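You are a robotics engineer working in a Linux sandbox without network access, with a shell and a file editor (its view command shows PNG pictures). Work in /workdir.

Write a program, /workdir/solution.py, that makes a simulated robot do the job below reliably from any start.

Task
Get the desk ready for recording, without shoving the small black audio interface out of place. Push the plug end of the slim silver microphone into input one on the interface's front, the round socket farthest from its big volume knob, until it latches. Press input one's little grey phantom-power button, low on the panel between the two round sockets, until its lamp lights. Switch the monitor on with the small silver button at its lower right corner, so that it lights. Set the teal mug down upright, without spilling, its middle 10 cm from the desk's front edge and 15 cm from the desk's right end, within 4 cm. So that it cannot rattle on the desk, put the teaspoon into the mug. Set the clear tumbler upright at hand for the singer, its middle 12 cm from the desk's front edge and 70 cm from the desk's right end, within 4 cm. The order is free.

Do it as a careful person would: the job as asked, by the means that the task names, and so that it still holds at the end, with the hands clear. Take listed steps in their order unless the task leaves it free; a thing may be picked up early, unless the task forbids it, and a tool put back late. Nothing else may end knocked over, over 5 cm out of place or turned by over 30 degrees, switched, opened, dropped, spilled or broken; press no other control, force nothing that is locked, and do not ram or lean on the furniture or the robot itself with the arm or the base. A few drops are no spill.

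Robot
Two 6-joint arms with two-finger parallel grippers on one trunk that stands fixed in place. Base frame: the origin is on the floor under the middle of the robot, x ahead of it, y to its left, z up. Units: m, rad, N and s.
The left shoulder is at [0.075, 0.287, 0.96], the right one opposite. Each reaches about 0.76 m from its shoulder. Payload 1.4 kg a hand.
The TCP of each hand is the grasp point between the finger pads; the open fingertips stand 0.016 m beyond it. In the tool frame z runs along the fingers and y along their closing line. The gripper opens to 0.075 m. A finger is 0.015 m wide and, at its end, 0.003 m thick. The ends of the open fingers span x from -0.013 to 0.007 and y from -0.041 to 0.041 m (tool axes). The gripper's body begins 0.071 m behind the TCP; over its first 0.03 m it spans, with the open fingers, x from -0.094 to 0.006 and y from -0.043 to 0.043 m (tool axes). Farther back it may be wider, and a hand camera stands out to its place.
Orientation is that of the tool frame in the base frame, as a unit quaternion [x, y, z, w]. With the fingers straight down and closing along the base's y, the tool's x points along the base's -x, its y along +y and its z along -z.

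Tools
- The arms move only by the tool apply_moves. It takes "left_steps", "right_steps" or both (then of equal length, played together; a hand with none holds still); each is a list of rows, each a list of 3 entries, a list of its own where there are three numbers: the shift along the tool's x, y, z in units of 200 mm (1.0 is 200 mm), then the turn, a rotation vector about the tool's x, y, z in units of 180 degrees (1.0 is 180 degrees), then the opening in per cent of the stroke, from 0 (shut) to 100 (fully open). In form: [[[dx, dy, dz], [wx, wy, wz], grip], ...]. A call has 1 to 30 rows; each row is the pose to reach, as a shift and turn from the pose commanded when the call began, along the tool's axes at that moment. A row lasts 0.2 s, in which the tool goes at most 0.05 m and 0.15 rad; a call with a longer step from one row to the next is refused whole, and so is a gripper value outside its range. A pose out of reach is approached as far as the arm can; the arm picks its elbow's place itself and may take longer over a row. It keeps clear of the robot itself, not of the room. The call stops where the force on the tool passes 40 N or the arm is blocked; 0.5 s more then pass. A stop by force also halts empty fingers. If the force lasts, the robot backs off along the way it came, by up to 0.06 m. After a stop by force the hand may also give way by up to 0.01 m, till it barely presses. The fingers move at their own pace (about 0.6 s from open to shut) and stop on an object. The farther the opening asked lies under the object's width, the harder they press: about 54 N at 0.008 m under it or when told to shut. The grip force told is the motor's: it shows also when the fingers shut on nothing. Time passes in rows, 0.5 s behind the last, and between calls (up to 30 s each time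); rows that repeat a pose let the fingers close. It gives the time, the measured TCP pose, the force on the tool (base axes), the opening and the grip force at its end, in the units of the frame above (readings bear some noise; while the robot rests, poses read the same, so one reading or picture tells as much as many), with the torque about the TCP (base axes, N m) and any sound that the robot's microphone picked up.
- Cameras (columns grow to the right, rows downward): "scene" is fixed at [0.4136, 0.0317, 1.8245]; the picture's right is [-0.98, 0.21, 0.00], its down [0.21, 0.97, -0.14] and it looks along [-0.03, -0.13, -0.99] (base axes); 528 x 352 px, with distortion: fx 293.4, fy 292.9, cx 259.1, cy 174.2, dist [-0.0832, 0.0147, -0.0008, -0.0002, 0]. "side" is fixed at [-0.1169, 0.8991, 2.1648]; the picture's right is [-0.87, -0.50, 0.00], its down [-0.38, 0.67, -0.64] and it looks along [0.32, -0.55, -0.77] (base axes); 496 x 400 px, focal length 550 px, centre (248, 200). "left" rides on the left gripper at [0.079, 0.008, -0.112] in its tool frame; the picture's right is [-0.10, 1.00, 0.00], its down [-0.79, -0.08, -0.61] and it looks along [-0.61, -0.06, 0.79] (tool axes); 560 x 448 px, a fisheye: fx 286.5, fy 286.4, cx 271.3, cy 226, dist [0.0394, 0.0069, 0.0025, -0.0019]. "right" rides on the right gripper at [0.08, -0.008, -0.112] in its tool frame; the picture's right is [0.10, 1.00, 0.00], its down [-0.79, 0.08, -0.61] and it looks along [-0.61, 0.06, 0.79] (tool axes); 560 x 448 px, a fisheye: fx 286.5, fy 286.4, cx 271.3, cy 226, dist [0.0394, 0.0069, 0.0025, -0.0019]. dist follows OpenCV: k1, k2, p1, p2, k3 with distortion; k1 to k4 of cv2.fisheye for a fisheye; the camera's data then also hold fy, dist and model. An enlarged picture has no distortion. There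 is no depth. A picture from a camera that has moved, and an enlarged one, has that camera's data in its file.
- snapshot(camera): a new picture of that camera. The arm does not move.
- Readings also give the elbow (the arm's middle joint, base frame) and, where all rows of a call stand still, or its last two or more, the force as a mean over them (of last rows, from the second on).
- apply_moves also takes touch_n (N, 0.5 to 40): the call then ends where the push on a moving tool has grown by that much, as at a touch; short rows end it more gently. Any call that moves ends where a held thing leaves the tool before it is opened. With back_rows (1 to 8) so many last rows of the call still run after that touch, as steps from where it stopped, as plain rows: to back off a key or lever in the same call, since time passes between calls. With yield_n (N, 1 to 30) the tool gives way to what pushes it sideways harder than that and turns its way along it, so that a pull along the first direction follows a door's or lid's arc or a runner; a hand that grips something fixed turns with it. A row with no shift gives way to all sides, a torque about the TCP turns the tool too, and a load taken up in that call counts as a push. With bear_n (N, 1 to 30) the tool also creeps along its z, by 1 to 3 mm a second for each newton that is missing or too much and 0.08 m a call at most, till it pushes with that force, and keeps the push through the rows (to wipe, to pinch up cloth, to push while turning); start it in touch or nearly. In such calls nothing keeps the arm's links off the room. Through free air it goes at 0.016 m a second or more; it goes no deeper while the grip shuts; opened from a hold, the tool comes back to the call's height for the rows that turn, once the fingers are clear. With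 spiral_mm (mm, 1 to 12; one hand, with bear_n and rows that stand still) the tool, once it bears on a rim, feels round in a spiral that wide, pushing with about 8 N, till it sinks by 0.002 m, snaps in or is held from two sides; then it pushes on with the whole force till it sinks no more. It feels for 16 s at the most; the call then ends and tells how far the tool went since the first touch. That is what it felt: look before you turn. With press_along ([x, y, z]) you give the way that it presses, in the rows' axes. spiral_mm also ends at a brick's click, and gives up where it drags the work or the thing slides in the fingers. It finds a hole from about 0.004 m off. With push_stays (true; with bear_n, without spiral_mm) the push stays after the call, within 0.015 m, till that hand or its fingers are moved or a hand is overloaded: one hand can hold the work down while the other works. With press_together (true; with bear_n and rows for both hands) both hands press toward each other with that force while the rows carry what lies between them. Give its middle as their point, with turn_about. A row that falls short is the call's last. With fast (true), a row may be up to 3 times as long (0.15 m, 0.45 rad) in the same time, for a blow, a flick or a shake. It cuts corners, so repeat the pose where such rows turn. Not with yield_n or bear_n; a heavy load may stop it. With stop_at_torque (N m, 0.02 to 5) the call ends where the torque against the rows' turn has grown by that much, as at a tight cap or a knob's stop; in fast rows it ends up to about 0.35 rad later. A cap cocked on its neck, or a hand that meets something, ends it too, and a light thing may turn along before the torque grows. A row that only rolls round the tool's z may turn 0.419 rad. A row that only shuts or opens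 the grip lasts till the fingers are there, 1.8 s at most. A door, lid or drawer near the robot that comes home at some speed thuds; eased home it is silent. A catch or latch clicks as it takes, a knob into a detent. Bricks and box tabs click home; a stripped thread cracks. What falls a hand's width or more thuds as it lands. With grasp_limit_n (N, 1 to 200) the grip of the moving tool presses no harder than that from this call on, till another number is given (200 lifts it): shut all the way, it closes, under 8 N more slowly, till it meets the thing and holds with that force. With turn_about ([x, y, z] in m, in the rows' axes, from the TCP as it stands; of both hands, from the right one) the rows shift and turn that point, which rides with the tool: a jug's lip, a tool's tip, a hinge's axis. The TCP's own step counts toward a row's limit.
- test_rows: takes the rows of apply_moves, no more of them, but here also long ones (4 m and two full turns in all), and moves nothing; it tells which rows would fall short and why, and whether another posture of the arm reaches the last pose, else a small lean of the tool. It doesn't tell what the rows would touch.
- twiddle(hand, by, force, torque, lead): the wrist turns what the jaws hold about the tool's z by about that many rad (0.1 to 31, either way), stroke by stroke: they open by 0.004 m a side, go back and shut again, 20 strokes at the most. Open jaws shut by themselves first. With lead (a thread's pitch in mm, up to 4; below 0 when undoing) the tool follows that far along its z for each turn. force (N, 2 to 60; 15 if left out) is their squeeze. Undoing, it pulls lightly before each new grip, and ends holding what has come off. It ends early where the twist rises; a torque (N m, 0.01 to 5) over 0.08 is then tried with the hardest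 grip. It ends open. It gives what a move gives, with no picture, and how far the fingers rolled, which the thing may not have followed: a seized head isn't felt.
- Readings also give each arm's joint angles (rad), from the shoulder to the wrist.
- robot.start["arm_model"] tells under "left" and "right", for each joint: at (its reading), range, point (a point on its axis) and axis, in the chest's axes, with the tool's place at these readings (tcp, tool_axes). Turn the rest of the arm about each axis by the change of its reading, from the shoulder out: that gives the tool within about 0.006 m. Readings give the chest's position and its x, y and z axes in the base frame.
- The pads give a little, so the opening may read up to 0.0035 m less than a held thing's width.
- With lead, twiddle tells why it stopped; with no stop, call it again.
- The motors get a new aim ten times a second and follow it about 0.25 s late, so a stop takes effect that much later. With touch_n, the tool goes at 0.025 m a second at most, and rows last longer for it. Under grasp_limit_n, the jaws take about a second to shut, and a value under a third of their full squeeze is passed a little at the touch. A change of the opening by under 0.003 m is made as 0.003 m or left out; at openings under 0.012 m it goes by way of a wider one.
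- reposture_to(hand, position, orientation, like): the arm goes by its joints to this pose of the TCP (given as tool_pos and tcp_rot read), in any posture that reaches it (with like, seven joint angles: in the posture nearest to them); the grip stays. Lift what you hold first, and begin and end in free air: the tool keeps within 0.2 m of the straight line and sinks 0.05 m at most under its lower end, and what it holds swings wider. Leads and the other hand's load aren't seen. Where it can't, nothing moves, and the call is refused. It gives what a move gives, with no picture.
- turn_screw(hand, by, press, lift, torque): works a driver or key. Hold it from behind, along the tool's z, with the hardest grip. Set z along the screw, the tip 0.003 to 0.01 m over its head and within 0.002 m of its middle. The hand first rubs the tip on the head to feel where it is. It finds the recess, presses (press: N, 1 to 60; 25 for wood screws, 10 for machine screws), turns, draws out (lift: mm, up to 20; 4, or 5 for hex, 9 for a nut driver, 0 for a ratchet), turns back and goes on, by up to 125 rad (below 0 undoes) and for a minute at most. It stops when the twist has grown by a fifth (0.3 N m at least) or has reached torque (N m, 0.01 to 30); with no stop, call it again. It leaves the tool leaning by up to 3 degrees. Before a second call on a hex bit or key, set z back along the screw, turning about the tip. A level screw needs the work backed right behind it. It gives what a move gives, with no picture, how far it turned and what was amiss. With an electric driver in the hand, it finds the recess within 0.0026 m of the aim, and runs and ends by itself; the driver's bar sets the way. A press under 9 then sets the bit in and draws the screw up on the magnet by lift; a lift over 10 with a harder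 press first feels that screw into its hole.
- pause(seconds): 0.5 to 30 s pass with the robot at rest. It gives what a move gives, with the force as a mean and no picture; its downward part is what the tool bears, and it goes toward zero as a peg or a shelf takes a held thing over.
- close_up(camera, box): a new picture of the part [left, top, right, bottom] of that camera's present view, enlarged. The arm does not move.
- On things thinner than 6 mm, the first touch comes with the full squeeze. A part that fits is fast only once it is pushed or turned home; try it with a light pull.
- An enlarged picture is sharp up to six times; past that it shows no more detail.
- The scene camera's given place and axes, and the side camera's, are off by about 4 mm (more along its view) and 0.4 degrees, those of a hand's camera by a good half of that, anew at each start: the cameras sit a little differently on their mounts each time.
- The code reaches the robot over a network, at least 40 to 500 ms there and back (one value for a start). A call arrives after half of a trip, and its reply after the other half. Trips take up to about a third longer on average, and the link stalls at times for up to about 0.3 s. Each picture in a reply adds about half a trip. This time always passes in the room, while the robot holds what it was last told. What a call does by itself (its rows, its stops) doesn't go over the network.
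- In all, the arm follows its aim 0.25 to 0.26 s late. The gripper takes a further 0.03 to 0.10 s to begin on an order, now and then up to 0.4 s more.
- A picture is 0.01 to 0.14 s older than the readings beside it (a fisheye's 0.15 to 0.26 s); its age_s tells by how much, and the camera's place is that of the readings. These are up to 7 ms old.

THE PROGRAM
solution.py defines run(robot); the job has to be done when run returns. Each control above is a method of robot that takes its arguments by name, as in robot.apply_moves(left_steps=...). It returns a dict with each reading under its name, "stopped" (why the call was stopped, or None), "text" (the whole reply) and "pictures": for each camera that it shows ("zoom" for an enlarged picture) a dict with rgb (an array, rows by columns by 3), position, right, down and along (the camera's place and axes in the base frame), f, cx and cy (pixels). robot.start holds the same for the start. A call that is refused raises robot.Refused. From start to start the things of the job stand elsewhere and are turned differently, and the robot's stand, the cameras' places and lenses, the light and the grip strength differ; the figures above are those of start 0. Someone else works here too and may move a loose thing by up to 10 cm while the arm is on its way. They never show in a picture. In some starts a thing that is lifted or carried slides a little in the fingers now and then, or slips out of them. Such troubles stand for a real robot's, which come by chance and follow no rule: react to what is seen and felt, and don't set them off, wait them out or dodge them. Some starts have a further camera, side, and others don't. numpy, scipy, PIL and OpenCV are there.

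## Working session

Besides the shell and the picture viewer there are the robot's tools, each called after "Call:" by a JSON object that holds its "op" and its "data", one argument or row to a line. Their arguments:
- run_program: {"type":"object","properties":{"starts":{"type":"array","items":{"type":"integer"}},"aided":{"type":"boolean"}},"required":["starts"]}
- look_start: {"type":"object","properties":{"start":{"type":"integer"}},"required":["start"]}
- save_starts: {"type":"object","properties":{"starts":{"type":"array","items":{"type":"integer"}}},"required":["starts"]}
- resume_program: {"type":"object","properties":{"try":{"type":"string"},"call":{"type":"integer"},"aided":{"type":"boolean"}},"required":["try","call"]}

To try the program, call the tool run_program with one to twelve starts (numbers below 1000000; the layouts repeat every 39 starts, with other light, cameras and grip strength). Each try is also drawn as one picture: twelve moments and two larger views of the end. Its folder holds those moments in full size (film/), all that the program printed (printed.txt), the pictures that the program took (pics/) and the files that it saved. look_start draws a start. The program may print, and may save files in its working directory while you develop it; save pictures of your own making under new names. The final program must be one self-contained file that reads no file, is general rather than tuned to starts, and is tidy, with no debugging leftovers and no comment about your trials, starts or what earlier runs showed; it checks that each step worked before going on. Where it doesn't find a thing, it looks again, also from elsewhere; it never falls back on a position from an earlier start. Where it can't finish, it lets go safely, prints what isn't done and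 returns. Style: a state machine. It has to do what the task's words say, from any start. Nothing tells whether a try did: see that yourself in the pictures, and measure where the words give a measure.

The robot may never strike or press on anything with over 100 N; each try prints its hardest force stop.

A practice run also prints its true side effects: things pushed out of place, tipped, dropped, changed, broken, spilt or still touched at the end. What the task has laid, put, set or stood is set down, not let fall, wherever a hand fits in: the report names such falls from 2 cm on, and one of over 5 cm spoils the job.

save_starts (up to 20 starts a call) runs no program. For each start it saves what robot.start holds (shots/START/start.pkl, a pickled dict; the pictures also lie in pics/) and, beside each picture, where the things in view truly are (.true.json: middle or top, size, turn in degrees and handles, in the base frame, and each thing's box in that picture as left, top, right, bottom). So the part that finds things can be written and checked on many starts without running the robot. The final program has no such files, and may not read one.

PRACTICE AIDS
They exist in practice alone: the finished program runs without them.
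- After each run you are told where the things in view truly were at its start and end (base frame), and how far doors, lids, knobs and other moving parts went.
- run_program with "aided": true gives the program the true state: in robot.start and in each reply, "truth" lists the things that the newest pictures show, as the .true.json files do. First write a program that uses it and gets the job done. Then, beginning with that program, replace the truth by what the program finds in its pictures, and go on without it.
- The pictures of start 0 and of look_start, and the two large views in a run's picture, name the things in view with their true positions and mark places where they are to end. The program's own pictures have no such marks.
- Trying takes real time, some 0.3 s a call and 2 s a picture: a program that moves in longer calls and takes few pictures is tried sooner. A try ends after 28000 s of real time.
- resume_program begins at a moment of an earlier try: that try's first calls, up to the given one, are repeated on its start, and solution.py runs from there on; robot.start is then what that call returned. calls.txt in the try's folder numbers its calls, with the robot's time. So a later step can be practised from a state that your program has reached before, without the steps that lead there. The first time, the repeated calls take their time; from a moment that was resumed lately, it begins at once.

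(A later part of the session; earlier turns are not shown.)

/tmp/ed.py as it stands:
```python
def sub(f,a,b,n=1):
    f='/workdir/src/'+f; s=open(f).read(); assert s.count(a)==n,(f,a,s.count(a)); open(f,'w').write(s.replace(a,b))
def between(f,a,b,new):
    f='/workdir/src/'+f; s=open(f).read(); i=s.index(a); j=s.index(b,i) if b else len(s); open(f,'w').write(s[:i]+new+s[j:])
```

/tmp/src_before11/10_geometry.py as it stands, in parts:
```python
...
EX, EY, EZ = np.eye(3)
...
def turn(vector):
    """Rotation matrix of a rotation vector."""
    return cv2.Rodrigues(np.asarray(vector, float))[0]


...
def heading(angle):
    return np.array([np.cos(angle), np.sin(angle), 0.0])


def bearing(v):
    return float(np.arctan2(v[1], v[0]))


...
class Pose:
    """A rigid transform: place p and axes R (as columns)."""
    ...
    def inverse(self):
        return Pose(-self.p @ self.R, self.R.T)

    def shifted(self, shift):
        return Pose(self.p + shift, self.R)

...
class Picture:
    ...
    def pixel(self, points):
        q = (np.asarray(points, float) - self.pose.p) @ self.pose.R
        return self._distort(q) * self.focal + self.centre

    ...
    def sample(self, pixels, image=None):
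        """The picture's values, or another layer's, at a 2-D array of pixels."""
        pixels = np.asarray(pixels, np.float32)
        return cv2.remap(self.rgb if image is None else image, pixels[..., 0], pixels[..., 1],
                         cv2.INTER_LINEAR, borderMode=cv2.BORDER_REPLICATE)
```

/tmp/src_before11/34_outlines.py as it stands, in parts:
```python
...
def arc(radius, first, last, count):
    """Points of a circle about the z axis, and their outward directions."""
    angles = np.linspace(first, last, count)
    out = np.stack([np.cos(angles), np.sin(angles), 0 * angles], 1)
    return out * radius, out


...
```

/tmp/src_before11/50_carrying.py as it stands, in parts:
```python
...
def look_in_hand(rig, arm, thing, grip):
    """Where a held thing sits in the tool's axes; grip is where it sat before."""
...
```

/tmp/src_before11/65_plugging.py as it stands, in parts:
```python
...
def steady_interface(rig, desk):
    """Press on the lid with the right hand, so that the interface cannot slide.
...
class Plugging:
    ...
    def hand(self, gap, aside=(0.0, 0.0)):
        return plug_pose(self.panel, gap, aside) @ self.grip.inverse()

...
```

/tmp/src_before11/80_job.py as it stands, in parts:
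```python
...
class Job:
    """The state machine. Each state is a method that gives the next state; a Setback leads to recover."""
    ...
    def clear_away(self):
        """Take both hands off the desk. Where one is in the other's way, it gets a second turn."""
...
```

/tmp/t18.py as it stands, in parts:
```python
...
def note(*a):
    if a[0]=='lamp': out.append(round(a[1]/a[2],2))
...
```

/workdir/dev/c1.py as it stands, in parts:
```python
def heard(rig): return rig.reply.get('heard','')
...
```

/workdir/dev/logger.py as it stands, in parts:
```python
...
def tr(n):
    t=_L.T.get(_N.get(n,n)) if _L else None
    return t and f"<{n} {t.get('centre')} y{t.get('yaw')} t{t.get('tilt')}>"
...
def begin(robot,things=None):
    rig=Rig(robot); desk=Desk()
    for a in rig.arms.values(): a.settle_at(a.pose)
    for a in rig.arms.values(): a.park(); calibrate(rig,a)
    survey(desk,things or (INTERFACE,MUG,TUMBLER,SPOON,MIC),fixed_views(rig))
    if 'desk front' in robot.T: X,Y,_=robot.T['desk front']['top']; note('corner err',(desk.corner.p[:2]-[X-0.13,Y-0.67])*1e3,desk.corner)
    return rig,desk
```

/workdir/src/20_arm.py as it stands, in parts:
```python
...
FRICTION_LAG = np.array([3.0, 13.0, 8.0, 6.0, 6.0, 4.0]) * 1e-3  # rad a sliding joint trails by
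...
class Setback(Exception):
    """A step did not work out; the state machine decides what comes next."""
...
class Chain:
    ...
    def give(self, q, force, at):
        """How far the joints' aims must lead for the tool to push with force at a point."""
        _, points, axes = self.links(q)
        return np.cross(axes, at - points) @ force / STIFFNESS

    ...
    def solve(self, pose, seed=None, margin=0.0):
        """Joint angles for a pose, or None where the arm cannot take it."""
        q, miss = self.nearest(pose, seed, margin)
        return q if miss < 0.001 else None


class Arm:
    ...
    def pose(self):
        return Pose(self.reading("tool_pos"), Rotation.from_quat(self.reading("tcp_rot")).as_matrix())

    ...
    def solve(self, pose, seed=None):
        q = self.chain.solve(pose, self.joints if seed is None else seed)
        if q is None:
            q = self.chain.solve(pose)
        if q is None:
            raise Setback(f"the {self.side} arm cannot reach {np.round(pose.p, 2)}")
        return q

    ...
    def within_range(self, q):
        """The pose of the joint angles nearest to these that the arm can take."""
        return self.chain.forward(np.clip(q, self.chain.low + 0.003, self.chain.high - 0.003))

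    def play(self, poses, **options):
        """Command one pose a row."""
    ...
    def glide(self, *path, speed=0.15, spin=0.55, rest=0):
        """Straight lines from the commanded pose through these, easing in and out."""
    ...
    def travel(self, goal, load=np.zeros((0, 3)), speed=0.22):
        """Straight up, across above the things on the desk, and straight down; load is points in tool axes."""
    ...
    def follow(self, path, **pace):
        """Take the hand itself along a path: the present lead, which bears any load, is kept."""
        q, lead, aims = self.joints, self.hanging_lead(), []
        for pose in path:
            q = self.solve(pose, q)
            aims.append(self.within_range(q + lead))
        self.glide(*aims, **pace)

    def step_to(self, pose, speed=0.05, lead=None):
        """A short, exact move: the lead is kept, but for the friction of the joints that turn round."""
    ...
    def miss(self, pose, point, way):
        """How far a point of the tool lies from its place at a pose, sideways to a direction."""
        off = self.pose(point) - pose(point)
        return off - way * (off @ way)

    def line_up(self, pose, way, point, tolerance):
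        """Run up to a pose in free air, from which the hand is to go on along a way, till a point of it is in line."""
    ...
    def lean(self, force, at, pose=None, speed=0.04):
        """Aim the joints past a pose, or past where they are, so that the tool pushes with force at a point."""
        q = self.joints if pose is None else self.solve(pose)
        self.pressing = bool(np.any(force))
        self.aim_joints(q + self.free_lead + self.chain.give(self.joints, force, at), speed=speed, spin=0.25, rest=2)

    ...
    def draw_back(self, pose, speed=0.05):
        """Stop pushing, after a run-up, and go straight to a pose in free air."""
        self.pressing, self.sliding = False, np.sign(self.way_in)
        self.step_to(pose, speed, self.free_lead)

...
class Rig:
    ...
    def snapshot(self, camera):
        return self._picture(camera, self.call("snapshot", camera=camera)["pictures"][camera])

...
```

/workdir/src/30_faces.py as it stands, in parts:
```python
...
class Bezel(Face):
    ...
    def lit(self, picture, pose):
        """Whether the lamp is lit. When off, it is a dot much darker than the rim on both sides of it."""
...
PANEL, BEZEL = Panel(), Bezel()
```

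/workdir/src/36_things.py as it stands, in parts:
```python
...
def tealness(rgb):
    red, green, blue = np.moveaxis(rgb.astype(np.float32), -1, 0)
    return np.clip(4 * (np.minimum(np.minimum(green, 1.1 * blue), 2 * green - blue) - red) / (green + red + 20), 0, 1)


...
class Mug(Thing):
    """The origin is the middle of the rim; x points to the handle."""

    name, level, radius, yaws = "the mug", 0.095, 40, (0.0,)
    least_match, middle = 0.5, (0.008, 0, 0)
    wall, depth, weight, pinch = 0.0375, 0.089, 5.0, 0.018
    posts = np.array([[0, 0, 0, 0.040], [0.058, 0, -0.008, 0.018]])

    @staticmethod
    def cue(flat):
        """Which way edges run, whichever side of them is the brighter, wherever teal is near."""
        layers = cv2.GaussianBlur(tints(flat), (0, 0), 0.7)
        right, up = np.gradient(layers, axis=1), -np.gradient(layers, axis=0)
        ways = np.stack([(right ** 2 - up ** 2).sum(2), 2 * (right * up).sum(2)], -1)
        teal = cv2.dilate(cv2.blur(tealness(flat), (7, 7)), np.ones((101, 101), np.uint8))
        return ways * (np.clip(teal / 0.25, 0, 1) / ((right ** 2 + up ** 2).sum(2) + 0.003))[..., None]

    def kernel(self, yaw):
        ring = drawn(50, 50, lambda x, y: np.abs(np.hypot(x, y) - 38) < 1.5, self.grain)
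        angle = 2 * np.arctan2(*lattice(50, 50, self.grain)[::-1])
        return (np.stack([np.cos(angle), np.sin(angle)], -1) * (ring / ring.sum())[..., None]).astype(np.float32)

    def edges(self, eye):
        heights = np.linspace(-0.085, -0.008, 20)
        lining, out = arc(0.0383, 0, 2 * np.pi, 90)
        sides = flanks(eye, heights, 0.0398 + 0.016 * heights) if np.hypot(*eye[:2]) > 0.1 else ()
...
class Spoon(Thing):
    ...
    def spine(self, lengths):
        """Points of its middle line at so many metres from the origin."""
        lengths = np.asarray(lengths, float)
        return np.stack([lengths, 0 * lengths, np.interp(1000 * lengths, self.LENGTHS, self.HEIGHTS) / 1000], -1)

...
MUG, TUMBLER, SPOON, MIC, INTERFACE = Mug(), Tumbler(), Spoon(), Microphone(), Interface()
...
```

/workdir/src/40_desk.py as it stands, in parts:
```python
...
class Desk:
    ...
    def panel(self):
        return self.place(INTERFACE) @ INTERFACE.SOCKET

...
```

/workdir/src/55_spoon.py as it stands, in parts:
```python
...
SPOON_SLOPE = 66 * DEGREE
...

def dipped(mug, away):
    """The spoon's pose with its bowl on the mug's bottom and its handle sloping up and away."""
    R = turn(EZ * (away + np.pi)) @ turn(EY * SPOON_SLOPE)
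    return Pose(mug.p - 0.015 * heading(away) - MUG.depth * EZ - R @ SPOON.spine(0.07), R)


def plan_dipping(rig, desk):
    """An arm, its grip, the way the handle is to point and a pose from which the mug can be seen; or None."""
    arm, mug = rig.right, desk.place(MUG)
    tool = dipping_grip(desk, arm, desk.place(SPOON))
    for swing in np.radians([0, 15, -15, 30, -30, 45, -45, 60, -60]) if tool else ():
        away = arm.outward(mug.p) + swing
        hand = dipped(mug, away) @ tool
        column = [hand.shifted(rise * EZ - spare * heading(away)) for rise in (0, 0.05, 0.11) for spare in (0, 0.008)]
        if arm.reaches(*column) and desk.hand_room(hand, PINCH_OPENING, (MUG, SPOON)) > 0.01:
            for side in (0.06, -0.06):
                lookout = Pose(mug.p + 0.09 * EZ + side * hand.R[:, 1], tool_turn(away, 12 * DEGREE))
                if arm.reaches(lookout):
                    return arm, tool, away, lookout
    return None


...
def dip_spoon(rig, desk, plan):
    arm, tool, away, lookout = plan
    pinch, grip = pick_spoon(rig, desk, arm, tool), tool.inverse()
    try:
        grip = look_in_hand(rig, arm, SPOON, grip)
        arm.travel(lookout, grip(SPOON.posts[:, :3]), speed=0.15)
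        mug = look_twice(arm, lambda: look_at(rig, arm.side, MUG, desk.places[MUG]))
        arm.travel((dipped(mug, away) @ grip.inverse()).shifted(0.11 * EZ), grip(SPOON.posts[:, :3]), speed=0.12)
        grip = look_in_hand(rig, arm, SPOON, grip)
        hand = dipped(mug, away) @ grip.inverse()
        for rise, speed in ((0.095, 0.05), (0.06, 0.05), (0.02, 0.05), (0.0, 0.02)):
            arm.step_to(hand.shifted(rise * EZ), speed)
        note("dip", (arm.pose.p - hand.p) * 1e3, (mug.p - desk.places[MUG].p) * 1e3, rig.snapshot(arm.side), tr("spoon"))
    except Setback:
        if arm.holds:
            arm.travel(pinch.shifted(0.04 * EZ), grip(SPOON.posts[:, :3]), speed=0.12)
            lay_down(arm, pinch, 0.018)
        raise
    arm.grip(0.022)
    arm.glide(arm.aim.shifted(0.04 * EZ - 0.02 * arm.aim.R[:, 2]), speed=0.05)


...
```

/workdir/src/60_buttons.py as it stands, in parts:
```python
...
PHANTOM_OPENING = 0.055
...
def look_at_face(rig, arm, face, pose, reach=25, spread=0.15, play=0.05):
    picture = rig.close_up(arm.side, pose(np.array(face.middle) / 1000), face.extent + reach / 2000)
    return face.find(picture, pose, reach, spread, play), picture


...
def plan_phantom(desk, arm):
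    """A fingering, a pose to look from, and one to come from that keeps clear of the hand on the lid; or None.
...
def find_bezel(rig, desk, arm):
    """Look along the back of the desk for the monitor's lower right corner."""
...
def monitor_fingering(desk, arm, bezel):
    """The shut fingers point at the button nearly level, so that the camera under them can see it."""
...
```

```bash
cd /workdir && python3 dev/p3.py "(0,0)" > /tmp/p3_before.txt 2>&1; python3 - <<'E'
exec(open('/tmp/ed.py').read())
sub('36_things.py','''    @staticmethod
    def spoon_lean(picture, pose):''','''    @staticmethod
    def wall_is_bare(picture, pose):
        """Whether nothing shows in front of the side that faces the camera."""
        near = bearing(picture.pose.p - pose.p)
        wall = pose.p + arc(0.04, near - 0.55, near + 0.55, 12)[0] - np.linspace(0.015, 0.04, 6)[:, None, None] * EZ
        note("wall", np.mean(tealness(picture.sample(picture.pixel(wall))) > 0.15))
        return np.mean(tealness(picture.sample(picture.pixel(wall))) > 0.15) > 0.85

    @staticmethod
    def spoon_lean(picture, pose):''')
sub('55_spoon.py','''def dipped(mug, away):
    """The spoon's pose with its bowl on the mug's bottom and its handle sloping up and away."""
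    R = turn(EZ * (away + np.pi)) @ turn(EY * SPOON_SLOPE)
    return Pose(mug.p - 0.015 * heading(away) - MUG.depth * EZ - R @ SPOON.spine(0.07), R)
''','''def dipped(mug, away, rise=0.0):
    """The spoon's pose with its bowl on the mug's bottom, or so far over it, and its handle sloping up and away.

    Its way down is slanted, so that the bowl passes the rim in the middle.
    """
    R = turn(EZ * (away + np.pi)) @ turn(EY * SPOON_SLOPE)
    tip = mug.p + (0.16 * rise - 0.015) * heading(away) + (rise - MUG.depth) * EZ
    return Pose(tip - R @ SPOON.spine(0.07), R)
''')
sub('55_spoon.py','''        column = [hand.shifted(rise * EZ - spare * heading(away)) for rise in (0, 0.05, 0.11) for spare in (0, 0.008)]
''','''        column = [(dipped(mug, away, rise) @ tool).shifted(-spare * heading(away))
                  for rise in (0, 0.05, 0.11) for spare in (0, 0.008)]
''')
between('55_spoon.py','''        arm.travel((dipped(mug, away) @ grip.inverse()).shifted(0.11 * EZ)''','''    except Setback:
        if arm.holds:
            arm.travel(pinch''','''        arm.travel(dipped(mug, away, 0.11) @ grip.inverse(), grip(SPOON.posts[:, :3]), speed=0.12)
        grip = look_in_hand(rig, arm, SPOON, grip)
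        for rise, speed in ((0.095, 0.05), (0.06, 0.05), (0.02, 0.05), (0.0, 0.02)):
            arm.step_to(dipped(mug, away, rise) @ grip.inverse(), speed)
        note("dip", (arm.pose.p - (dipped(mug, away) @ grip.inverse()).p) * 1e3, (mug.p - desk.places[MUG].p) * 1e3, tr("spoon"))
        if not MUG.wall_is_bare(rig.snapshot(arm.side), mug):
            raise Setback("the teaspoon has missed the mug")
''')
E
sed -n '/^def dip_spoon/,/^def look_into/p' src/55_spoon.py; python3 dev/p3.py "(0,0)" > /tmp/p3_after.txt 2>&1; diff /tmp/p3_before.txt /tmp/p3_after.txt | cut -c1-200 | head -30; head -3 /tmp/p3_after.txt | cut -c1-200
```

```text
def dip_spoon(rig, desk, plan):
    arm, tool, away, lookout = plan
    pinch, grip = pick_spoon(rig, desk, arm, tool), tool.inverse()
    try:
        grip = look_in_hand(rig, arm, SPOON, grip)
        arm.travel(lookout, grip(SPOON.posts[:, :3]), speed=0.15)
        mug = look_twice(arm, lambda: look_at(rig, arm.side, MUG, desk.places[MUG]))
        arm.travel(dipped(mug, away, 0.11) @ grip.inverse(), grip(SPOON.posts[:, :3]), speed=0.12)
        grip = look_in_hand(rig, arm, SPOON, grip)
        for rise, speed in ((0.095, 0.05), (0.06, 0.05), (0.02, 0.05), (0.0, 0.02)):
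            arm.step_to(dipped(mug, away, rise) @ grip.inverse(), speed)
        note("dip", (arm.pose.p - (dipped(mug, away) @ grip.inverse()).p) * 1e3, (mug.p - desk.places[MUG].p) * 1e3, tr("spoon"))
        if not MUG.wall_is_bare(rig.snapshot(arm.side), mug):
            raise Setback("the teaspoon has missed the mug")
    except Setback:
        if arm.holds:
            arm.travel(pinch.shifted(0.04 * EZ), grip(SPOON.posts[:, :3]), speed=0.12)
            lay_down(arm, pinch, 0.018)
        raise
    arm.grip(0.022)
    arm.glide(arm.aim.shifted(0.04 * EZ - 0.02 * arm.aim.R[:, 2]), speed=0.05)


def look_into_mug(rig, desk):
1c1
< 0 turn y80 ph70/0/-8 1s | 1 y80 ph70/0/-3 0s | 2 y75 ph70/0/-8 0s | 3 y80 ph70/0/-8 0s | 4 y80 ph70/0/-8 0s | 5 y80 ph70/0/-3 0s | 6 turn y70 ph70/0/-8 1s | 7 y80 ph70/0/-3 0s | 8 y80 ph70/0/-8 0s |
\ No newline at end of file
---
> 0 turn y80 ph70/0/-8 1s | 1 y80 ph70/0/-3 0s | 2 y75 ph70/0/-8 0s | 3 y80 ph70/0/-8 0s | 4 y80 ph70/0/-8 0s | 5 y80 ph70/0/-3 0s | 6 turn y70 ph70/0/-8 1s | 7 y80 ph70/0/-3 0s | 8 y80 ph70/0/-8 0s |
\ No newline at end of file
0 turn y80 ph70/0/-8 1s | 1 y80 ph70/0/-3 0s | 2 y75 ph70/0/-8 0s | 3 y80 ph70/0/-8 0s | 4 y80 ph70/0/-8 0s | 5 y80 ph70/0/-3 0s | 6 turn y70 ph70/0/-8 1s | 7 y80 ph70/0/-3 0s | 8 y80 ph70/0/-8 0s | 9
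```

```bash
cd /workdir && tr '|' '\n' < /tmp/p3_after.txt | sed 's/ [0-9]*s $//' > /tmp/a; tr '|' '\n' < /tmp/p3_before.txt | sed 's/ [0-9]*s $//' > /tmp/b; diff /tmp/a /tmp/b; tr '\n' '|' < /tmp/a; cat > dev/m3.py <<'E'
def stroke(rig,arm,f,pose,s,ladder):
    inward=-pose.R[:,2]; tip=f.tip; marks=[]
    def mark():
        n=rig.heard.count('click'); rig.heard=''
        marks.append(f"{(pose.inverse()(arm.pose(tip))-f.face.button)[2]*1e3:.1f}"+'c'*n); return n
    def aim(gap,force):
        q=arm.solve(f.at(pose,gap)); return arm.within_range(q+arm.free_lead+arm.chain.give(q,force*inward,f.at(pose,0)(tip)))
    rig.heard=''; arm.pressing=True
    if s==0:
        for force in ladder:
            arm.lean(force*inward,arm.pose(tip),f.at(pose,-0.0012),speed=0.02)
            if mark():
                for more in (1,2): arm.lean((force+more)*inward,arm.pose(tip),f.at(pose,-0.0012),speed=0.02); mark()
                break
    elif s==1:
        gaps=list(np.arange(f.standoff-0.003,0.003,-0.003))+list(np.linspace(0.0025,-0.0012,7))
        arm.play([aim(g,0) for g in gaps]+[aim(-0.0012,x) for x in np.linspace(0.25,3,12)]+[aim(-0.0012,3)]*2); mark()
    else:
        arm.lean(0*inward,arm.pose(tip),f.at(pose,0.001),speed=0.02); mark(); arm.pressing=True
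        n=(1,5)[s-2]; arm.play([aim(0.001-0.0022*u,3*u) for u in np.linspace(0,1,n+1)[1:]]+[aim(-0.0012,3)]*2); mark()
    at=(pose.inverse()(arm.pose(tip))-f.face.button)*1e3
    return marks,at,mark
def back(arm,f,pose,brisk):
    goal=f.at(pose,f.standoff+0.015)
    if not brisk: arm.draw_back(goal); return
    arm.pressing=False; q=arm.joints; target=arm.solve(goal,q); way=np.where(np.abs(target-q)>0.002,np.sign(target-q),np.sign(arm.way_in))
    lead=arm.free_lead+(way-np.sign(arm.way_in))*FRICTION_LAG
    arm.play([arm.within_range(q+(target-q)*u+lead) for u in (0.35,0.7,1,1)]); arm.sliding=way
def main(robot):
    rig,desk=begin(robot); arm=rig.left; plan=plan_phantom(desk,arm)
    if plan:
        f,lookout,gate=plan
        try:
            steady_interface(rig,desk); arm.opening=PHANTOM_OPENING; arm.travel(gate); arm.follow([lookout],speed=0.08,rest=2)
            pose=look_at_face(rig,arm,PANEL,desk.panel(),35,0.2,0.15)[0]; arm.step_to(f.at(pose,0.025))
            for k in range(32):
                pose=look_at_face(rig,arm,PANEL,pose,15,0.1,0.08)[0]
                arm.line_up(f.at(pose,f.standoff),-pose.R[:,2],f.tip,0.0012)
                pose=look_at_face(rig,arm,PANEL,pose,10,0.07)[0]
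                if np.linalg.norm(arm.miss(f.at(pose,f.standoff),f.tip,-pose.R[:,2]))>0.001: arm.line_up(f.at(pose,f.standoff),-pose.R[:,2],f.tip,0.001)
                marks,at,mark=stroke(rig,arm,f,pose,k%4,(0,0.8,1.6,2.4)); back(arm,f,pose,k//4%2); mark()
                note('trial P',k%4,k//4%2,'-',' '.join(marks),at[:2])
        except Setback as e: note('SETBACK',e)
        try: arm.glide(gate,speed=0.08)
        except Setback: pass
        Job.clear_away(type('J',(),{'rig':rig})())
    arm.opening=0.0
    bezel=find_bezel(rig,desk,arm); f=monitor_fingering(desk,arm,bezel)
    arm.follow([f.at(bezel,0.065)],speed=0.12,rest=2)
    bezel,picture=look_at_face(rig,arm,BEZEL,bezel,35,0.2); lit=BEZEL.lit(picture,bezel); inward=-bezel.R[:,2]
    arm.step_to(f.at(bezel,0.04)); bezel=look_at_face(rig,arm,BEZEL,bezel,12,0.07)[0]
    for k in range(32):
        arm.line_up(f.at(bezel,0.028),inward,f.tip,0.0015)
        marks,at,mark=stroke(rig,arm,f,bezel,k%4,(0,1,2,3,4)); back(arm,f,bezel,k//4%2); mark()
        try: bezel,picture=look_at_face(rig,arm,BEZEL,bezel,12,0.07)
        except Setback: note('lost'); bezel,picture=look_at_face(rig,arm,BEZEL,bezel,30,0.2)
        now=BEZEL.lit(picture,bezel); note('trial M',k%4,k//4%2,'ok' if now!=lit else 'MISS',' '.join(marks),at[:2]); lit=now
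    arm.glide(arm.aim.shifted(0.07*bezel.R[:,2]+0.03*EZ))
E
cat tools/mk.sh; tools/mk.sh dev/m3.py
```

```text
0 turn y80 ph70/0/-8| 1 y80 ph70/0/-3| 2 y75 ph70/0/-8| 3 y80 ph70/0/-8| 4 y80 ph70/0/-8| 5 y80 ph70/0/-3| 6 turn y70 ph70/0/-8| 7 y80 ph70/0/-3| 8 y80 ph70/0/-8| 9 turn shift y80 ph65/0/-8| 10 turn roomtum shift y80 ph65/0/-8| 11 turn y55 ph70/0/-8 mon0.66| 12 y75 ph70/0/-8| 13 turn y80 ph70/0/-8| 14 turn shift y80 ph65/8/-8| 15 y70 ph70/0/-8| 16 y80 ph70/0/-8| 17 y75 ph70/0/-8| 18 turn y65 ph70/0/-8| 19 y55 ph70/0/-8 mon0.66| 20 shift y80 ph65/0/-15| 21 shift y80 ph65/0/-8| 22 y65 ph70/0/-8| 23 y70 ph70/0/-8| 24 turn y70 ph70/0/-8| 25 y75 ph70/0/-8| 26 y75 ph70/0/-8| 27 y80 ph70/0/-8| 28 y70 ph70/0/-3| 29 y80 ph70/0/-3| 30 y80 ph65/0/-8| 31 y80 ph70/0/-3| 32 turn shift y80 ph65/0/-8| 33 turn y80 ph65/0/-8| 34 turn y75 ph70/0/-3| 35 shift y80 ph65/0/-8| 36 turn y80 ph70/0/-3| 37 y80 ph65/0/-8| 38 y75 ph70/0/-8| #!/bin/bash
# mk.sh dev/eN.py : builds an exploration solution.py
cd /workdir; cat src/[1-8]*.py dev/logger.py "$@" > solution.py; python3 -m py_compile solution.py
```

Call:
{"op": "run_program", "data": {
  "starts": [1,3,5,6,17,26],
  "aided": true
}}

```text
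start 1: the program ran to its end; ended at 1404 s after 809 calls; force stops 0; side effects: none; picture: runs/053_start1/film.png
truly, at the start (base frame, m): audio interface middle [0.559, -0.111, 0.761], turned -79.0 degrees; mug middle [0.496, -0.325, 0.775], turned 83.0 degrees; desk front top [0.385, 0.2, 0.728], turned -90.0 degrees; teaspoon middle [0.347, -0.085, 0.735], turned -48.0 degrees; tumbler middle [0.448, 0.308, 0.774], turned -109.0 degrees; condenser microphone middle [0.332, 0.15, 0.738], turned -90.0 degrees; monitor mix knob middle [0.491, -0.119, 0.779], turned to 135.0 degrees (shut 0.0, open 270.0); input two gain knob middle [0.487, -0.101, 0.78], turned to 0.0 degrees (shut 0.0, open 270.0); main volume knob middle [0.502, -0.189, 0.776], turned to 45.0 degrees (shut 0.0, open 270.0); headphone volume knob middle [0.51, -0.217, 0.783], turned to 0.0 degrees (shut 0.0, open 270.0); input one gain knob middle [0.478, -0.058, 0.779], turned to 0.0 degrees (shut 0.0, open 270.0); headphone plug middle [0.515, -0.217, 0.755], turned -79.0 degrees; memory card middle [0.546, 0.132, 0.729], turned -78.0 degrees; enter key middle [0.584, 0.19, 0.736], slid to -0.0 (shut 0.0, open 0.002); keypad point key middle [0.584, 0.208, 0.736], slid to -0.0 (shut 0.0, open 0.002); keypad zero key middle [0.583, 0.234, 0.736], slid to -0.0 (shut 0.0, open 0.002)
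truly, at the end (base frame, m): audio interface middle [0.554, -0.111, 0.751], turned -81.0 degrees; monitor power button middle [0.723, 0.085, 0.868], slid to -0.0 (shut 0.0, open 0.002); mug middle [0.496, -0.325, 0.775], turned 83.0 degrees; desk front top [0.385, 0.2, 0.728], turned -90.0 degrees; teaspoon middle [0.347, -0.085, 0.735], turned -48.0 degrees; tumbler middle [0.448, 0.308, 0.774], turned -109.0 degrees; usb stick middle [0.629, 0.128, 0.732], turned -105.0 degrees; memory card middle [0.546, 0.132, 0.729], turned -78.0 degrees; keypad equals key middle [0.603, 0.191, 0.738], slid to -0.0 (shut 0.0, open 0.002); keypad plus key middle [0.622, 0.191, 0.739], slid to -0.0 (shut 0.0, open 0.002); enter key middle [0.584, 0.19, 0.736], slid to -0.0 (shut 0.0, open 0.002); keypad minus key middle [0.64, 0.192, 0.741], slid to -0.0 (shut 0.0, open 0.002); clear key middle [0.659, 0.192, 0.742], slid to -0.0 (shut 0.0, open 0.002); keypad three key middle [0.603, 0.208, 0.738], slid to -0.0 (shut 0.0, open 0.002); keypad six key middle [0.621, 0.209, 0.739], slid to -0.0 (shut 0.0, open 0.002); keypad point key middle [0.584, 0.208, 0.736], slid to -0.0 (shut 0.0, open 0.002)
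truly, parts that move: monitor mix knob turns from 0 (shut) to 270 (open) degrees: 135 at the start, 135 to 135 on the way, 135 at the end; input two gain knob turns from 0 (shut) to 270 (open) degrees: 0 at the start, 0 to 0 on the way, 0 at the end; main volume knob turns from 0 (shut) to 270 (open) degrees: 45 at the start, 45 to 45 on the way, 45 at the end; headphone volume knob turns from 0 (shut) to 270 (open) degrees: 0 at the start, 0 to 0 on the way, 0 at the end; input one gain knob turns from 0 (shut) to 270 (open) degrees: 0 at the start, 0 to 0 on the way, 0 at the end; enter key slides from 0 (shut) to 2 (open) mm: -0 at the start, -0 to -0 on the way, -0 at the end; keypad point key slides from 0 (shut) to 2 (open) mm: -0 at the start, -0 to -0 on the way, -0 at the end; keypad zero key slides from 0 (shut) to 2 (open) mm: -0 at the start, -0 to -0 on the way, -0 at the end

start 3: the program ran to its end; ended at 1288 s after 804 calls; force stops 0; side effects: none; picture: runs/053_start3/film.png
truly, at the start (base frame, m): audio interface middle [0.555, -0.057, 0.761], turned -84.0 degrees; mug middle [0.483, -0.253, 0.775], turned -113.0 degrees; desk front top [0.385, 0.25, 0.728], turned -90.0 degrees; teaspoon middle [0.317, -0.22, 0.735], turned -112.0 degrees; tumbler middle [0.419, 0.319, 0.774], turned 52.0 degrees; condenser microphone middle [0.332, 0.2, 0.738], turned -90.0 degrees; input one gain knob middle [0.48, 0.003, 0.78], turned to 0.0 degrees (shut 0.0, open 270.0); input two gain knob middle [0.484, -0.04, 0.781], turned to 0.0 degrees (shut 0.0, open 270.0); monitor mix knob middle [0.487, -0.059, 0.78], turned to 135.0 degrees (shut 0.0, open 270.0); memory card middle [0.546, 0.182, 0.729], turned -78.0 degrees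; enter key middle [0.584, 0.24, 0.736], slid to -0.0 (shut 0.0, open 0.002); keypad point key middle [0.584, 0.258, 0.736], slid to -0.0 (shut 0.0, open 0.002); main volume knob middle [0.492, -0.129, 0.776], turned to 45.0 degrees (shut 0.0, open 270.0); keypad zero key middle [0.583, 0.284, 0.736], slid to -0.0 (shut 0.0, open 0.002); keypad equals key middle [0.603, 0.241, 0.738], slid to -0.0 (shut 0.0, open 0.002); keypad three key middle [0.603, 0.258, 0.738], slid to -0.0 (shut 0.0, open 0.002)
truly, at the end (base frame, m): audio interface middle [0.552, -0.06, 0.751], turned -87.0 degrees; monitor power button middle [0.723, 0.134, 0.868], slid to -0.0 (shut 0.0, open 0.002); mug middle [0.483, -0.253, 0.775], turned -113.0 degrees; desk front top [0.385, 0.25, 0.728], turned -90.0 degrees; teaspoon middle [0.317, -0.22, 0.735], turned -112.0 degrees; tumbler middle [0.419, 0.319, 0.774], turned 52.0 degrees; usb stick middle [0.629, 0.178, 0.732], turned -105.0 degrees; memory card middle [0.546, 0.182, 0.729], turned -78.0 degrees; keypad equals key middle [0.603, 0.241, 0.738], slid to -0.0 (shut 0.0, open 0.002); keypad plus key middle [0.622, 0.241, 0.739], slid to -0.0 (shut 0.0, open 0.002); enter key middle [0.584, 0.24, 0.736], slid to -0.0 (shut 0.0, open 0.002); keypad minus key middle [0.64, 0.242, 0.741], slid to -0.0 (shut 0.0, open 0.002); clear key middle [0.659, 0.242, 0.742], slid to -0.0 (shut 0.0, open 0.002); keypad three key middle [0.603, 0.258, 0.738], slid to -0.0 (shut 0.0, open 0.002); keypad six key middle [0.621, 0.259, 0.739], slid to -0.0 (shut 0.0, open 0.002); keypad point key middle [0.584, 0.258, 0.736], slid to -0.0 (shut 0.0, open 0.002)
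truly, parts that move: input one gain knob turns from 0 (shut) to 270 (open) degrees: 0 at the start, 0 to 0 on the way, 0 at the end; input two gain knob turns from 0 (shut) to 270 (open) degrees: 0 at the start, 0 to 0 on the way, 0 at the end; monitor mix knob turns from 0 (shut) to 270 (open) degrees: 135 at the start, 135 to 135 on the way, 135 at the end; enter key slides from 0 (shut) to 2 (open) mm: -0 at the start, -0 to -0 on the way, -0 at the end; keypad point key slides from 0 (shut) to 2 (open) mm: -0 at the start, -0 to -0 on the way, -0 at the end; main volume knob turns from 0 (shut) to 270 (open) degrees: 45 at the start, 45 to 45 on the way, 45 at the end; keypad zero key slides from 0 (shut) to 2 (open) mm: -0 at the start, -0 to -0 on the way, -0 at the end; keypad equals key slides from 0 (shut) to 2 (open) mm: -0 at the start, -0 to -0 on the way, -0 at the end

start 5: the program ran to its end; ended at 854 s after 536 calls; force stops 0; side effects: none; picture: runs/053_start5/film.png
truly, at the start (base frame, m): audio interface middle [0.559, -0.061, 0.761], turned -79.0 degrees; mug middle [0.419, -0.274, 0.775], turned -62.0 degrees; desk front top [0.385, 0.25, 0.728], turned -90.0 degrees; teaspoon middle [0.413, -0.045, 0.735], turned -84.0 degrees; tumbler middle [0.533, 0.138, 0.775], turned 98.0 degrees; condenser microphone middle [0.332, 0.2, 0.738], turned -90.0 degrees; input two gain knob middle [0.487, -0.051, 0.78], turned to 0.0 degrees (shut 0.0, open 270.0); monitor mix knob middle [0.491, -0.069, 0.779], turned to 135.0 degrees (shut 0.0, open 270.0); input one gain knob middle [0.478, -0.008, 0.779], turned to 0.0 degrees (shut 0.0, open 270.0); main volume knob middle [0.503, -0.139, 0.776], turned to 45.0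 degrees (shut 0.0, open 270.0); headphone volume knob middle [0.51, -0.167, 0.783], turned to 0.0 degrees (shut 0.0, open 270.0); headphone plug middle [0.515, -0.167, 0.755], turned -79.0 degrees; memory card middle [0.546, 0.182, 0.729], turned -78.0 degrees
truly, at the end (base frame, m): audio interface middle [0.556, -0.063, 0.751], turned -80.0 degrees; monitor power button middle [0.721, 0.135, 0.868], slid to -0.0 (shut 0.0, open 0.002); mug middle [0.419, -0.274, 0.775], turned -62.0 degrees; desk front top [0.385, 0.25, 0.728], turned -90.0 degrees; teaspoon middle [0.413, -0.045, 0.735], turned -84.0 degrees; tumbler middle [0.533, 0.138, 0.775], turned 98.0 degrees; memory card middle [0.546, 0.182, 0.729], turned -78.0 degrees; enter key middle [0.584, 0.24, 0.736], slid to -0.0 (shut 0.0, open 0.002); keypad point key middle [0.584, 0.258, 0.736], slid to -0.0 (shut 0.0, open 0.002); condenser microphone middle [0.332, 0.2, 0.738], turned -90.0 degrees; keypad equals key middle [0.603, 0.241, 0.738], slid to -0.0 (shut 0.0, open 0.002); keypad three key middle [0.603, 0.258, 0.738], slid to -0.0 (shut 0.0, open 0.002); keypad zero key middle [0.583, 0.284, 0.736], slid to -0.0 (shut 0.0, open 0.002); keypad plus key middle [0.622, 0.241, 0.739], slid to -0.0 (shut 0.0, open 0.002); keypad two key middle [0.602, 0.276, 0.738], slid to -0.0 (shut 0.0, open 0.002); usb stick middle [0.629, 0.178, 0.732], turned -105.0 degrees
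truly, parts that move: input two gain knob turns from 0 (shut) to 270 (open) degrees: 0 at the start, 0 to 0 on the way, 0 at the end; monitor mix knob turns from 0 (shut) to 270 (open) degrees: 135 at the start, 135 to 135 on the way, 135 at the end; input one gain knob turns from 0 (shut) to 270 (open) degrees: 0 at the start, 0 to 0 on the way, 0 at the end; main volume knob turns from 0 (shut) to 270 (open) degrees: 45 at the start, 45 to 45 on the way, 45 at the end; headphone volume knob turns from 0 (shut) to 270 (open) degrees: 0 at the start, 0 to 0 on the way, 0 at the end; right speaker power switch turns from -11 (shut) to 11 (open) degrees: -11 at the start, -11 to -11 on the way, -11 at the end; enter key slides from 0 (shut) to 2 (open) mm: -0 at the start, -0 to -0 on the way, -0 at the end; keypad equals key slides from 0 (shut) to 2 (open) mm: -0 at the start, -0 to -0 on the way, -0 at the end
k,arm); f=monitor_fingering(desk,arm,bezel)
                                      ~~~~~~~~~~~~~~~~~^^^^^^^^^^^^^^^^
  File "solution.py", line 1828, in monitor_fingering
    raise Setback(f"something is in the way of {BEZEL.name}")
<run_path>.Setback: something is in the way of the monitor's button

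start 6: the program ran to its end; ended at 1490 s after 847 calls; force stops 0; side effects: none; picture: runs/053_start6/film.png
truly, at the start (base frame, m): audio interface middle [0.605, -0.057, 0.761], turned -84.0 degrees; mug middle [0.487, -0.361, 0.775], turned -130.0 degrees; desk front top [0.435, 0.25, 0.728], turned -90.0 degrees; teaspoon middle [0.358, -0.213, 0.735], turned 5.0 degrees; tumbler middle [0.481, 0.279, 0.774], turned -109.0 degrees; condenser microphone middle [0.382, 0.2, 0.738], turned -90.0 degrees; input one gain knob middle [0.53, 0.003, 0.78], turned to 0.0 degrees (shut 0.0, open 270.0); monitor mix knob middle [0.537, -0.058, 0.78], turned to 135.0 degrees (shut 0.0, open 270.0); input two gain knob middle [0.534, -0.04, 0.781], turned to 0.0 degrees (shut 0.0, open 270.0); main volume knob middle [0.542, -0.129, 0.776], turned to 45.0 degrees (shut 0.0, open 270.0); headphone volume knob middle [0.547, -0.158, 0.783], turned to 0.0 degrees (shut 0.0, open 270.0); headphone plug middle [0.552, -0.158, 0.755], turned -84.0 degrees
truly, at the end (base frame, m): audio interface middle [0.603, -0.053, 0.751], turned -87.0 degrees; monitor power button middle [0.773, 0.135, 0.868], slid to -0.0 (shut 0.0, open 0.002); mug middle [0.487, -0.361, 0.775], turned -130.0 degrees; desk front top [0.435, 0.25, 0.728], turned -90.0 degrees; teaspoon middle [0.358, -0.213, 0.735], turned 5.0 degrees; tumbler middle [0.481, 0.279, 0.774], turned -109.0 degrees; usb stick middle [0.679, 0.178, 0.732], turned -105.0 degrees; memory card middle [0.596, 0.182, 0.729], turned -78.0 degrees; keypad zero key middle [0.633, 0.285, 0.736], slid to -0.0 (shut 0.0, open 0.002); input one gain knob middle [0.528, 0.01, 0.759], turned to 0.0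 degrees (shut 0.0, open 270.0); input two gain knob middle [0.53, -0.033, 0.76], turned to 0.0 degrees (shut 0.0, open 270.0); monitor mix knob middle [0.532, -0.051, 0.759], turned to 135.0 degrees (shut 0.0, open 270.0); return key middle [0.669, 0.382, 0.739], slid to -0.0 (shut 0.0, open 0.002); delete key middle [0.706, 0.38, 0.742], slid to -0.0 (shut 0.0, open 0.002); right shift key middle [0.65, 0.386, 0.738], slid to -0.0 (shut 0.0, open 0.002); condenser microphone middle [0.382, 0.2, 0.738], turned -90.0 degrees
truly, parts that move: input one gain knob turns from 0 (shut) to 270 (open) degrees: 0 at the start, 0 to 0 on the way, 0 at the end; monitor mix knob turns from 0 (shut) to 270 (open) degrees: 135 at the start, 135 to 135 on the way, 135 at the end; input two gain knob turns from 0 (shut) to 270 (open) degrees: 0 at the start, 0 to 0 on the way, 0 at the end; main volume knob turns from 0 (shut) to 270 (open) degrees: 45 at the start, 45 to 45 on the way, 45 at the end; headphone volume knob turns from 0 (shut) to 270 (open) degrees: 0 at the start, 0 to 0 on the way, 0 at the end; monitor power button slides from 0 (shut) to 2 (open) mm: -0 at the start, -0 to 1.5 on the way, -0 at the end; input one phantom power button slides from 0 (shut) to 2 (open) mm: -0 at the start, -0 to 1.5 on the way, -0 at the end; right speaker power switch turns from -11 (shut) to 11 (open) degrees: -11 at the start, -11 to -11 on the way, -11 at the end

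start 17: the program ran to its end; ended at 1344 s after 812 calls; force stops 0; side effects: interface was pushed out of place; picture: runs/053_start17/film.png
truly, at the start (base frame, m): audio interface middle [0.605, -0.107, 0.761], turned -84.0 degrees; mug middle [0.457, -0.402, 0.775], turned -83.0 degrees; desk front top [0.435, 0.2, 0.728], turned -90.0 degrees; teaspoon middle [0.399, -0.193, 0.735], turned -68.0 degrees; tumbler middle [0.55, 0.369, 0.774], turned 164.0 degrees; condenser microphone middle [0.382, 0.15, 0.738], turned -90.0 degrees; monitor mix knob middle [0.537, -0.109, 0.78], turned to 135.0 degrees (shut 0.0, open 270.0); input two gain knob middle [0.534, -0.09, 0.781], turned to 0.0 degrees (shut 0.0, open 270.0); input one gain knob middle [0.53, -0.047, 0.78], turned to 0.0 degrees (shut 0.0, open 270.0); main volume knob middle [0.542, -0.179, 0.776], turned to 45.0 degrees (shut 0.0, open 270.0); headphone volume knob middle [0.547, -0.208, 0.783], turned to 0.0 degrees (shut 0.0, open 270.0); headphone plug middle [0.552, -0.208, 0.755], turned -84.0 degrees; memory card middle [0.596, 0.132, 0.729], turned -78.0 degrees
truly, at the end (base frame, m): audio interface middle [0.601, -0.106, 0.751], turned -86.0 degrees; monitor power button middle [0.773, 0.084, 0.868], slid to -0.0 (shut 0.0, open 0.002); mug middle [0.457, -0.402, 0.775], turned -83.0 degrees; desk front top [0.435, 0.2, 0.728], turned -90.0 degrees; teaspoon middle [0.399, -0.193, 0.735], turned -68.0 degrees; tumbler middle [0.55, 0.369, 0.774], turned 164.0 degrees; usb stick middle [0.679, 0.128, 0.732], turned -105.0 degrees; memory card middle [0.596, 0.132, 0.729], turned -78.0 degrees; keypad equals key middle [0.653, 0.191, 0.738], slid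 to -0.0 (shut 0.0, open 0.002); keypad plus key middle [0.672, 0.191, 0.739], slid to -0.0 (shut 0.0, open 0.002); enter key middle [0.634, 0.19, 0.736], slid to -0.0 (shut 0.0, open 0.002); keypad minus key middle [0.69, 0.192, 0.741], slid to -0.0 (shut 0.0, open 0.002); clear key middle [0.709, 0.192, 0.742], slid to -0.0 (shut 0.0, open 0.002); keypad three key middle [0.653, 0.208, 0.738], slid to -0.0 (shut 0.0, open 0.002); keypad six key middle [0.671, 0.209, 0.739], slid to -0.0 (shut 0.0, open 0.002); keypad point key middle [0.634, 0.208, 0.736], slid to -0.0 (shut 0.0, open 0.002)
truly, parts that move: monitor mix knob turns from 0 (shut) to 270 (open) degrees: 135 at the start, 135 to 135 on the way, 135 at the end; input two gain knob turns from 0 (shut) to 270 (open) degrees: 0 at the start, 0 to 0 on the way, 0 at the end; input one gain knob turns from 0 (shut) to 270 (open) degrees: 0 at the start, 0 to 0 on the way, 0 at the end; main volume knob turns from 0 (shut) to 270 (open) degrees: 45 at the start, 45 to 45 on the way, 45 at the end; headphone volume knob turns from 0 (shut) to 270 (open) degrees: 0 at the start, 0 to 0 on the way, 0 at the end; right speaker power switch turns from -11 (shut) to 11 (open) degrees: -11 at the start, -11 to -11 on the way, -11 at the end; enter key slides from 0 (shut) to 2 (open) mm: -0 at the start, -0 to -0 on the way, -0 at the end; keypad equals key slides from 0 (shut) to 2 (open) mm: -0 at the start, -0 to -0 on the way, -0 at the end

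start 26: the program ran to its end; ended at 711 s after 367 calls; force stops 0; side effects: none; picture: runs/053_start26/film.png
truly, at the start (base frame, m): audio interface middle [0.605, -0.107, 0.761], turned -84.0 degrees; mug middle [0.446, -0.376, 0.775], turned 169.0 degrees; desk front top [0.435, 0.2, 0.728], turned -90.0 degrees; teaspoon middle [0.361, -0.22, 0.735], turned -113.0 degrees; tumbler middle [0.55, 0.353, 0.774], turned 177.0 degrees; condenser microphone middle [0.382, 0.15, 0.738], turned -90.0 degrees; monitor mix knob middle [0.537, -0.109, 0.78], turned to 135.0 degrees (shut 0.0, open 270.0); input two gain knob middle [0.534, -0.09, 0.781], turned to 0.0 degrees (shut 0.0, open 270.0); input one gain knob middle [0.53, -0.047, 0.78], turned to 0.0 degrees (shut 0.0, open 270.0); main volume knob middle [0.542, -0.179, 0.776], turned to 45.0 degrees (shut 0.0, open 270.0); headphone volume knob middle [0.547, -0.208, 0.783], turned to 0.0 degrees (shut 0.0, open 270.0); headphone plug middle [0.552, -0.208, 0.755], turned -84.0 degrees; memory card middle [0.596, 0.132, 0.729], turned -78.0 degrees
truly, at the end (base frame, m): audio interface middle [0.527, -0.069, 0.751], turned -97.0 degrees; monitor power button middle [0.773, 0.084, 0.868], slid to -0.0 (shut 0.0, open 0.002); mug middle [0.446, -0.376, 0.775], turned 169.0 degrees; desk front top [0.435, 0.2, 0.728], turned -90.0 degrees; teaspoon middle [0.361, -0.22, 0.735], turned -113.0 degrees; tumbler middle [0.55, 0.353, 0.774], turned 177.0 degrees; usb stick middle [0.679, 0.128, 0.732], turned -105.0 degrees; memory card middle [0.596, 0.132, 0.729], turned -78.0 degrees; keypad equals key middle [0.653, 0.191, 0.738], slid to -0.0 (shut 0.0, open 0.002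); keypad plus key middle [0.672, 0.191, 0.739], slid to -0.0 (shut 0.0, open 0.002); enter key middle [0.634, 0.19, 0.736], slid to -0.0 (shut 0.0, open 0.002); keypad minus key middle [0.69, 0.192, 0.741], slid to -0.0 (shut 0.0, open 0.002); clear key middle [0.709, 0.192, 0.742], slid to -0.0 (shut 0.0, open 0.002); keypad three key middle [0.653, 0.208, 0.738], slid to -0.0 (shut 0.0, open 0.002); keypad six key middle [0.671, 0.209, 0.739], slid to -0.0 (shut 0.0, open 0.002); keypad point key middle [0.634, 0.208, 0.736], slid to -0.0 (shut 0.0, open 0.002)
truly, parts that move: monitor mix knob turns from 0 (shut) to 270 (open) degrees: 135 at the start, 135 to 135 on the way, 135 at the end; input two gain knob turns from 0 (shut) to 270 (open) degrees: 0 at the start, 0 to 0 on the way, 0 at the end; input one gain knob turns from 0 (shut) to 270 (open) degrees: 0 at the start, 0 to 6.9 on the way, 6.9 at the end; main volume knob turns from 0 (shut) to 270 (open) degrees: 45 at the start, 45 to 45 on the way, 45 at the end; headphone volume knob turns from 0 (shut) to 270 (open) degrees: 0 at the start, 0 to 0 on the way, 0 at the end; right speaker power switch turns from -11 (shut) to 11 (open) degrees: -11 at the start, -11 to -11 on the way, -11 at the end; enter key slides from 0 (shut) to 2 (open) mm: -0 at the start, -0 to -0 on the way, -0 at the end; keypad equals key slides from 0 (shut) to 2 (open) mm: -0 at the start, -0 to -0 on the way, -0 at the end
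```

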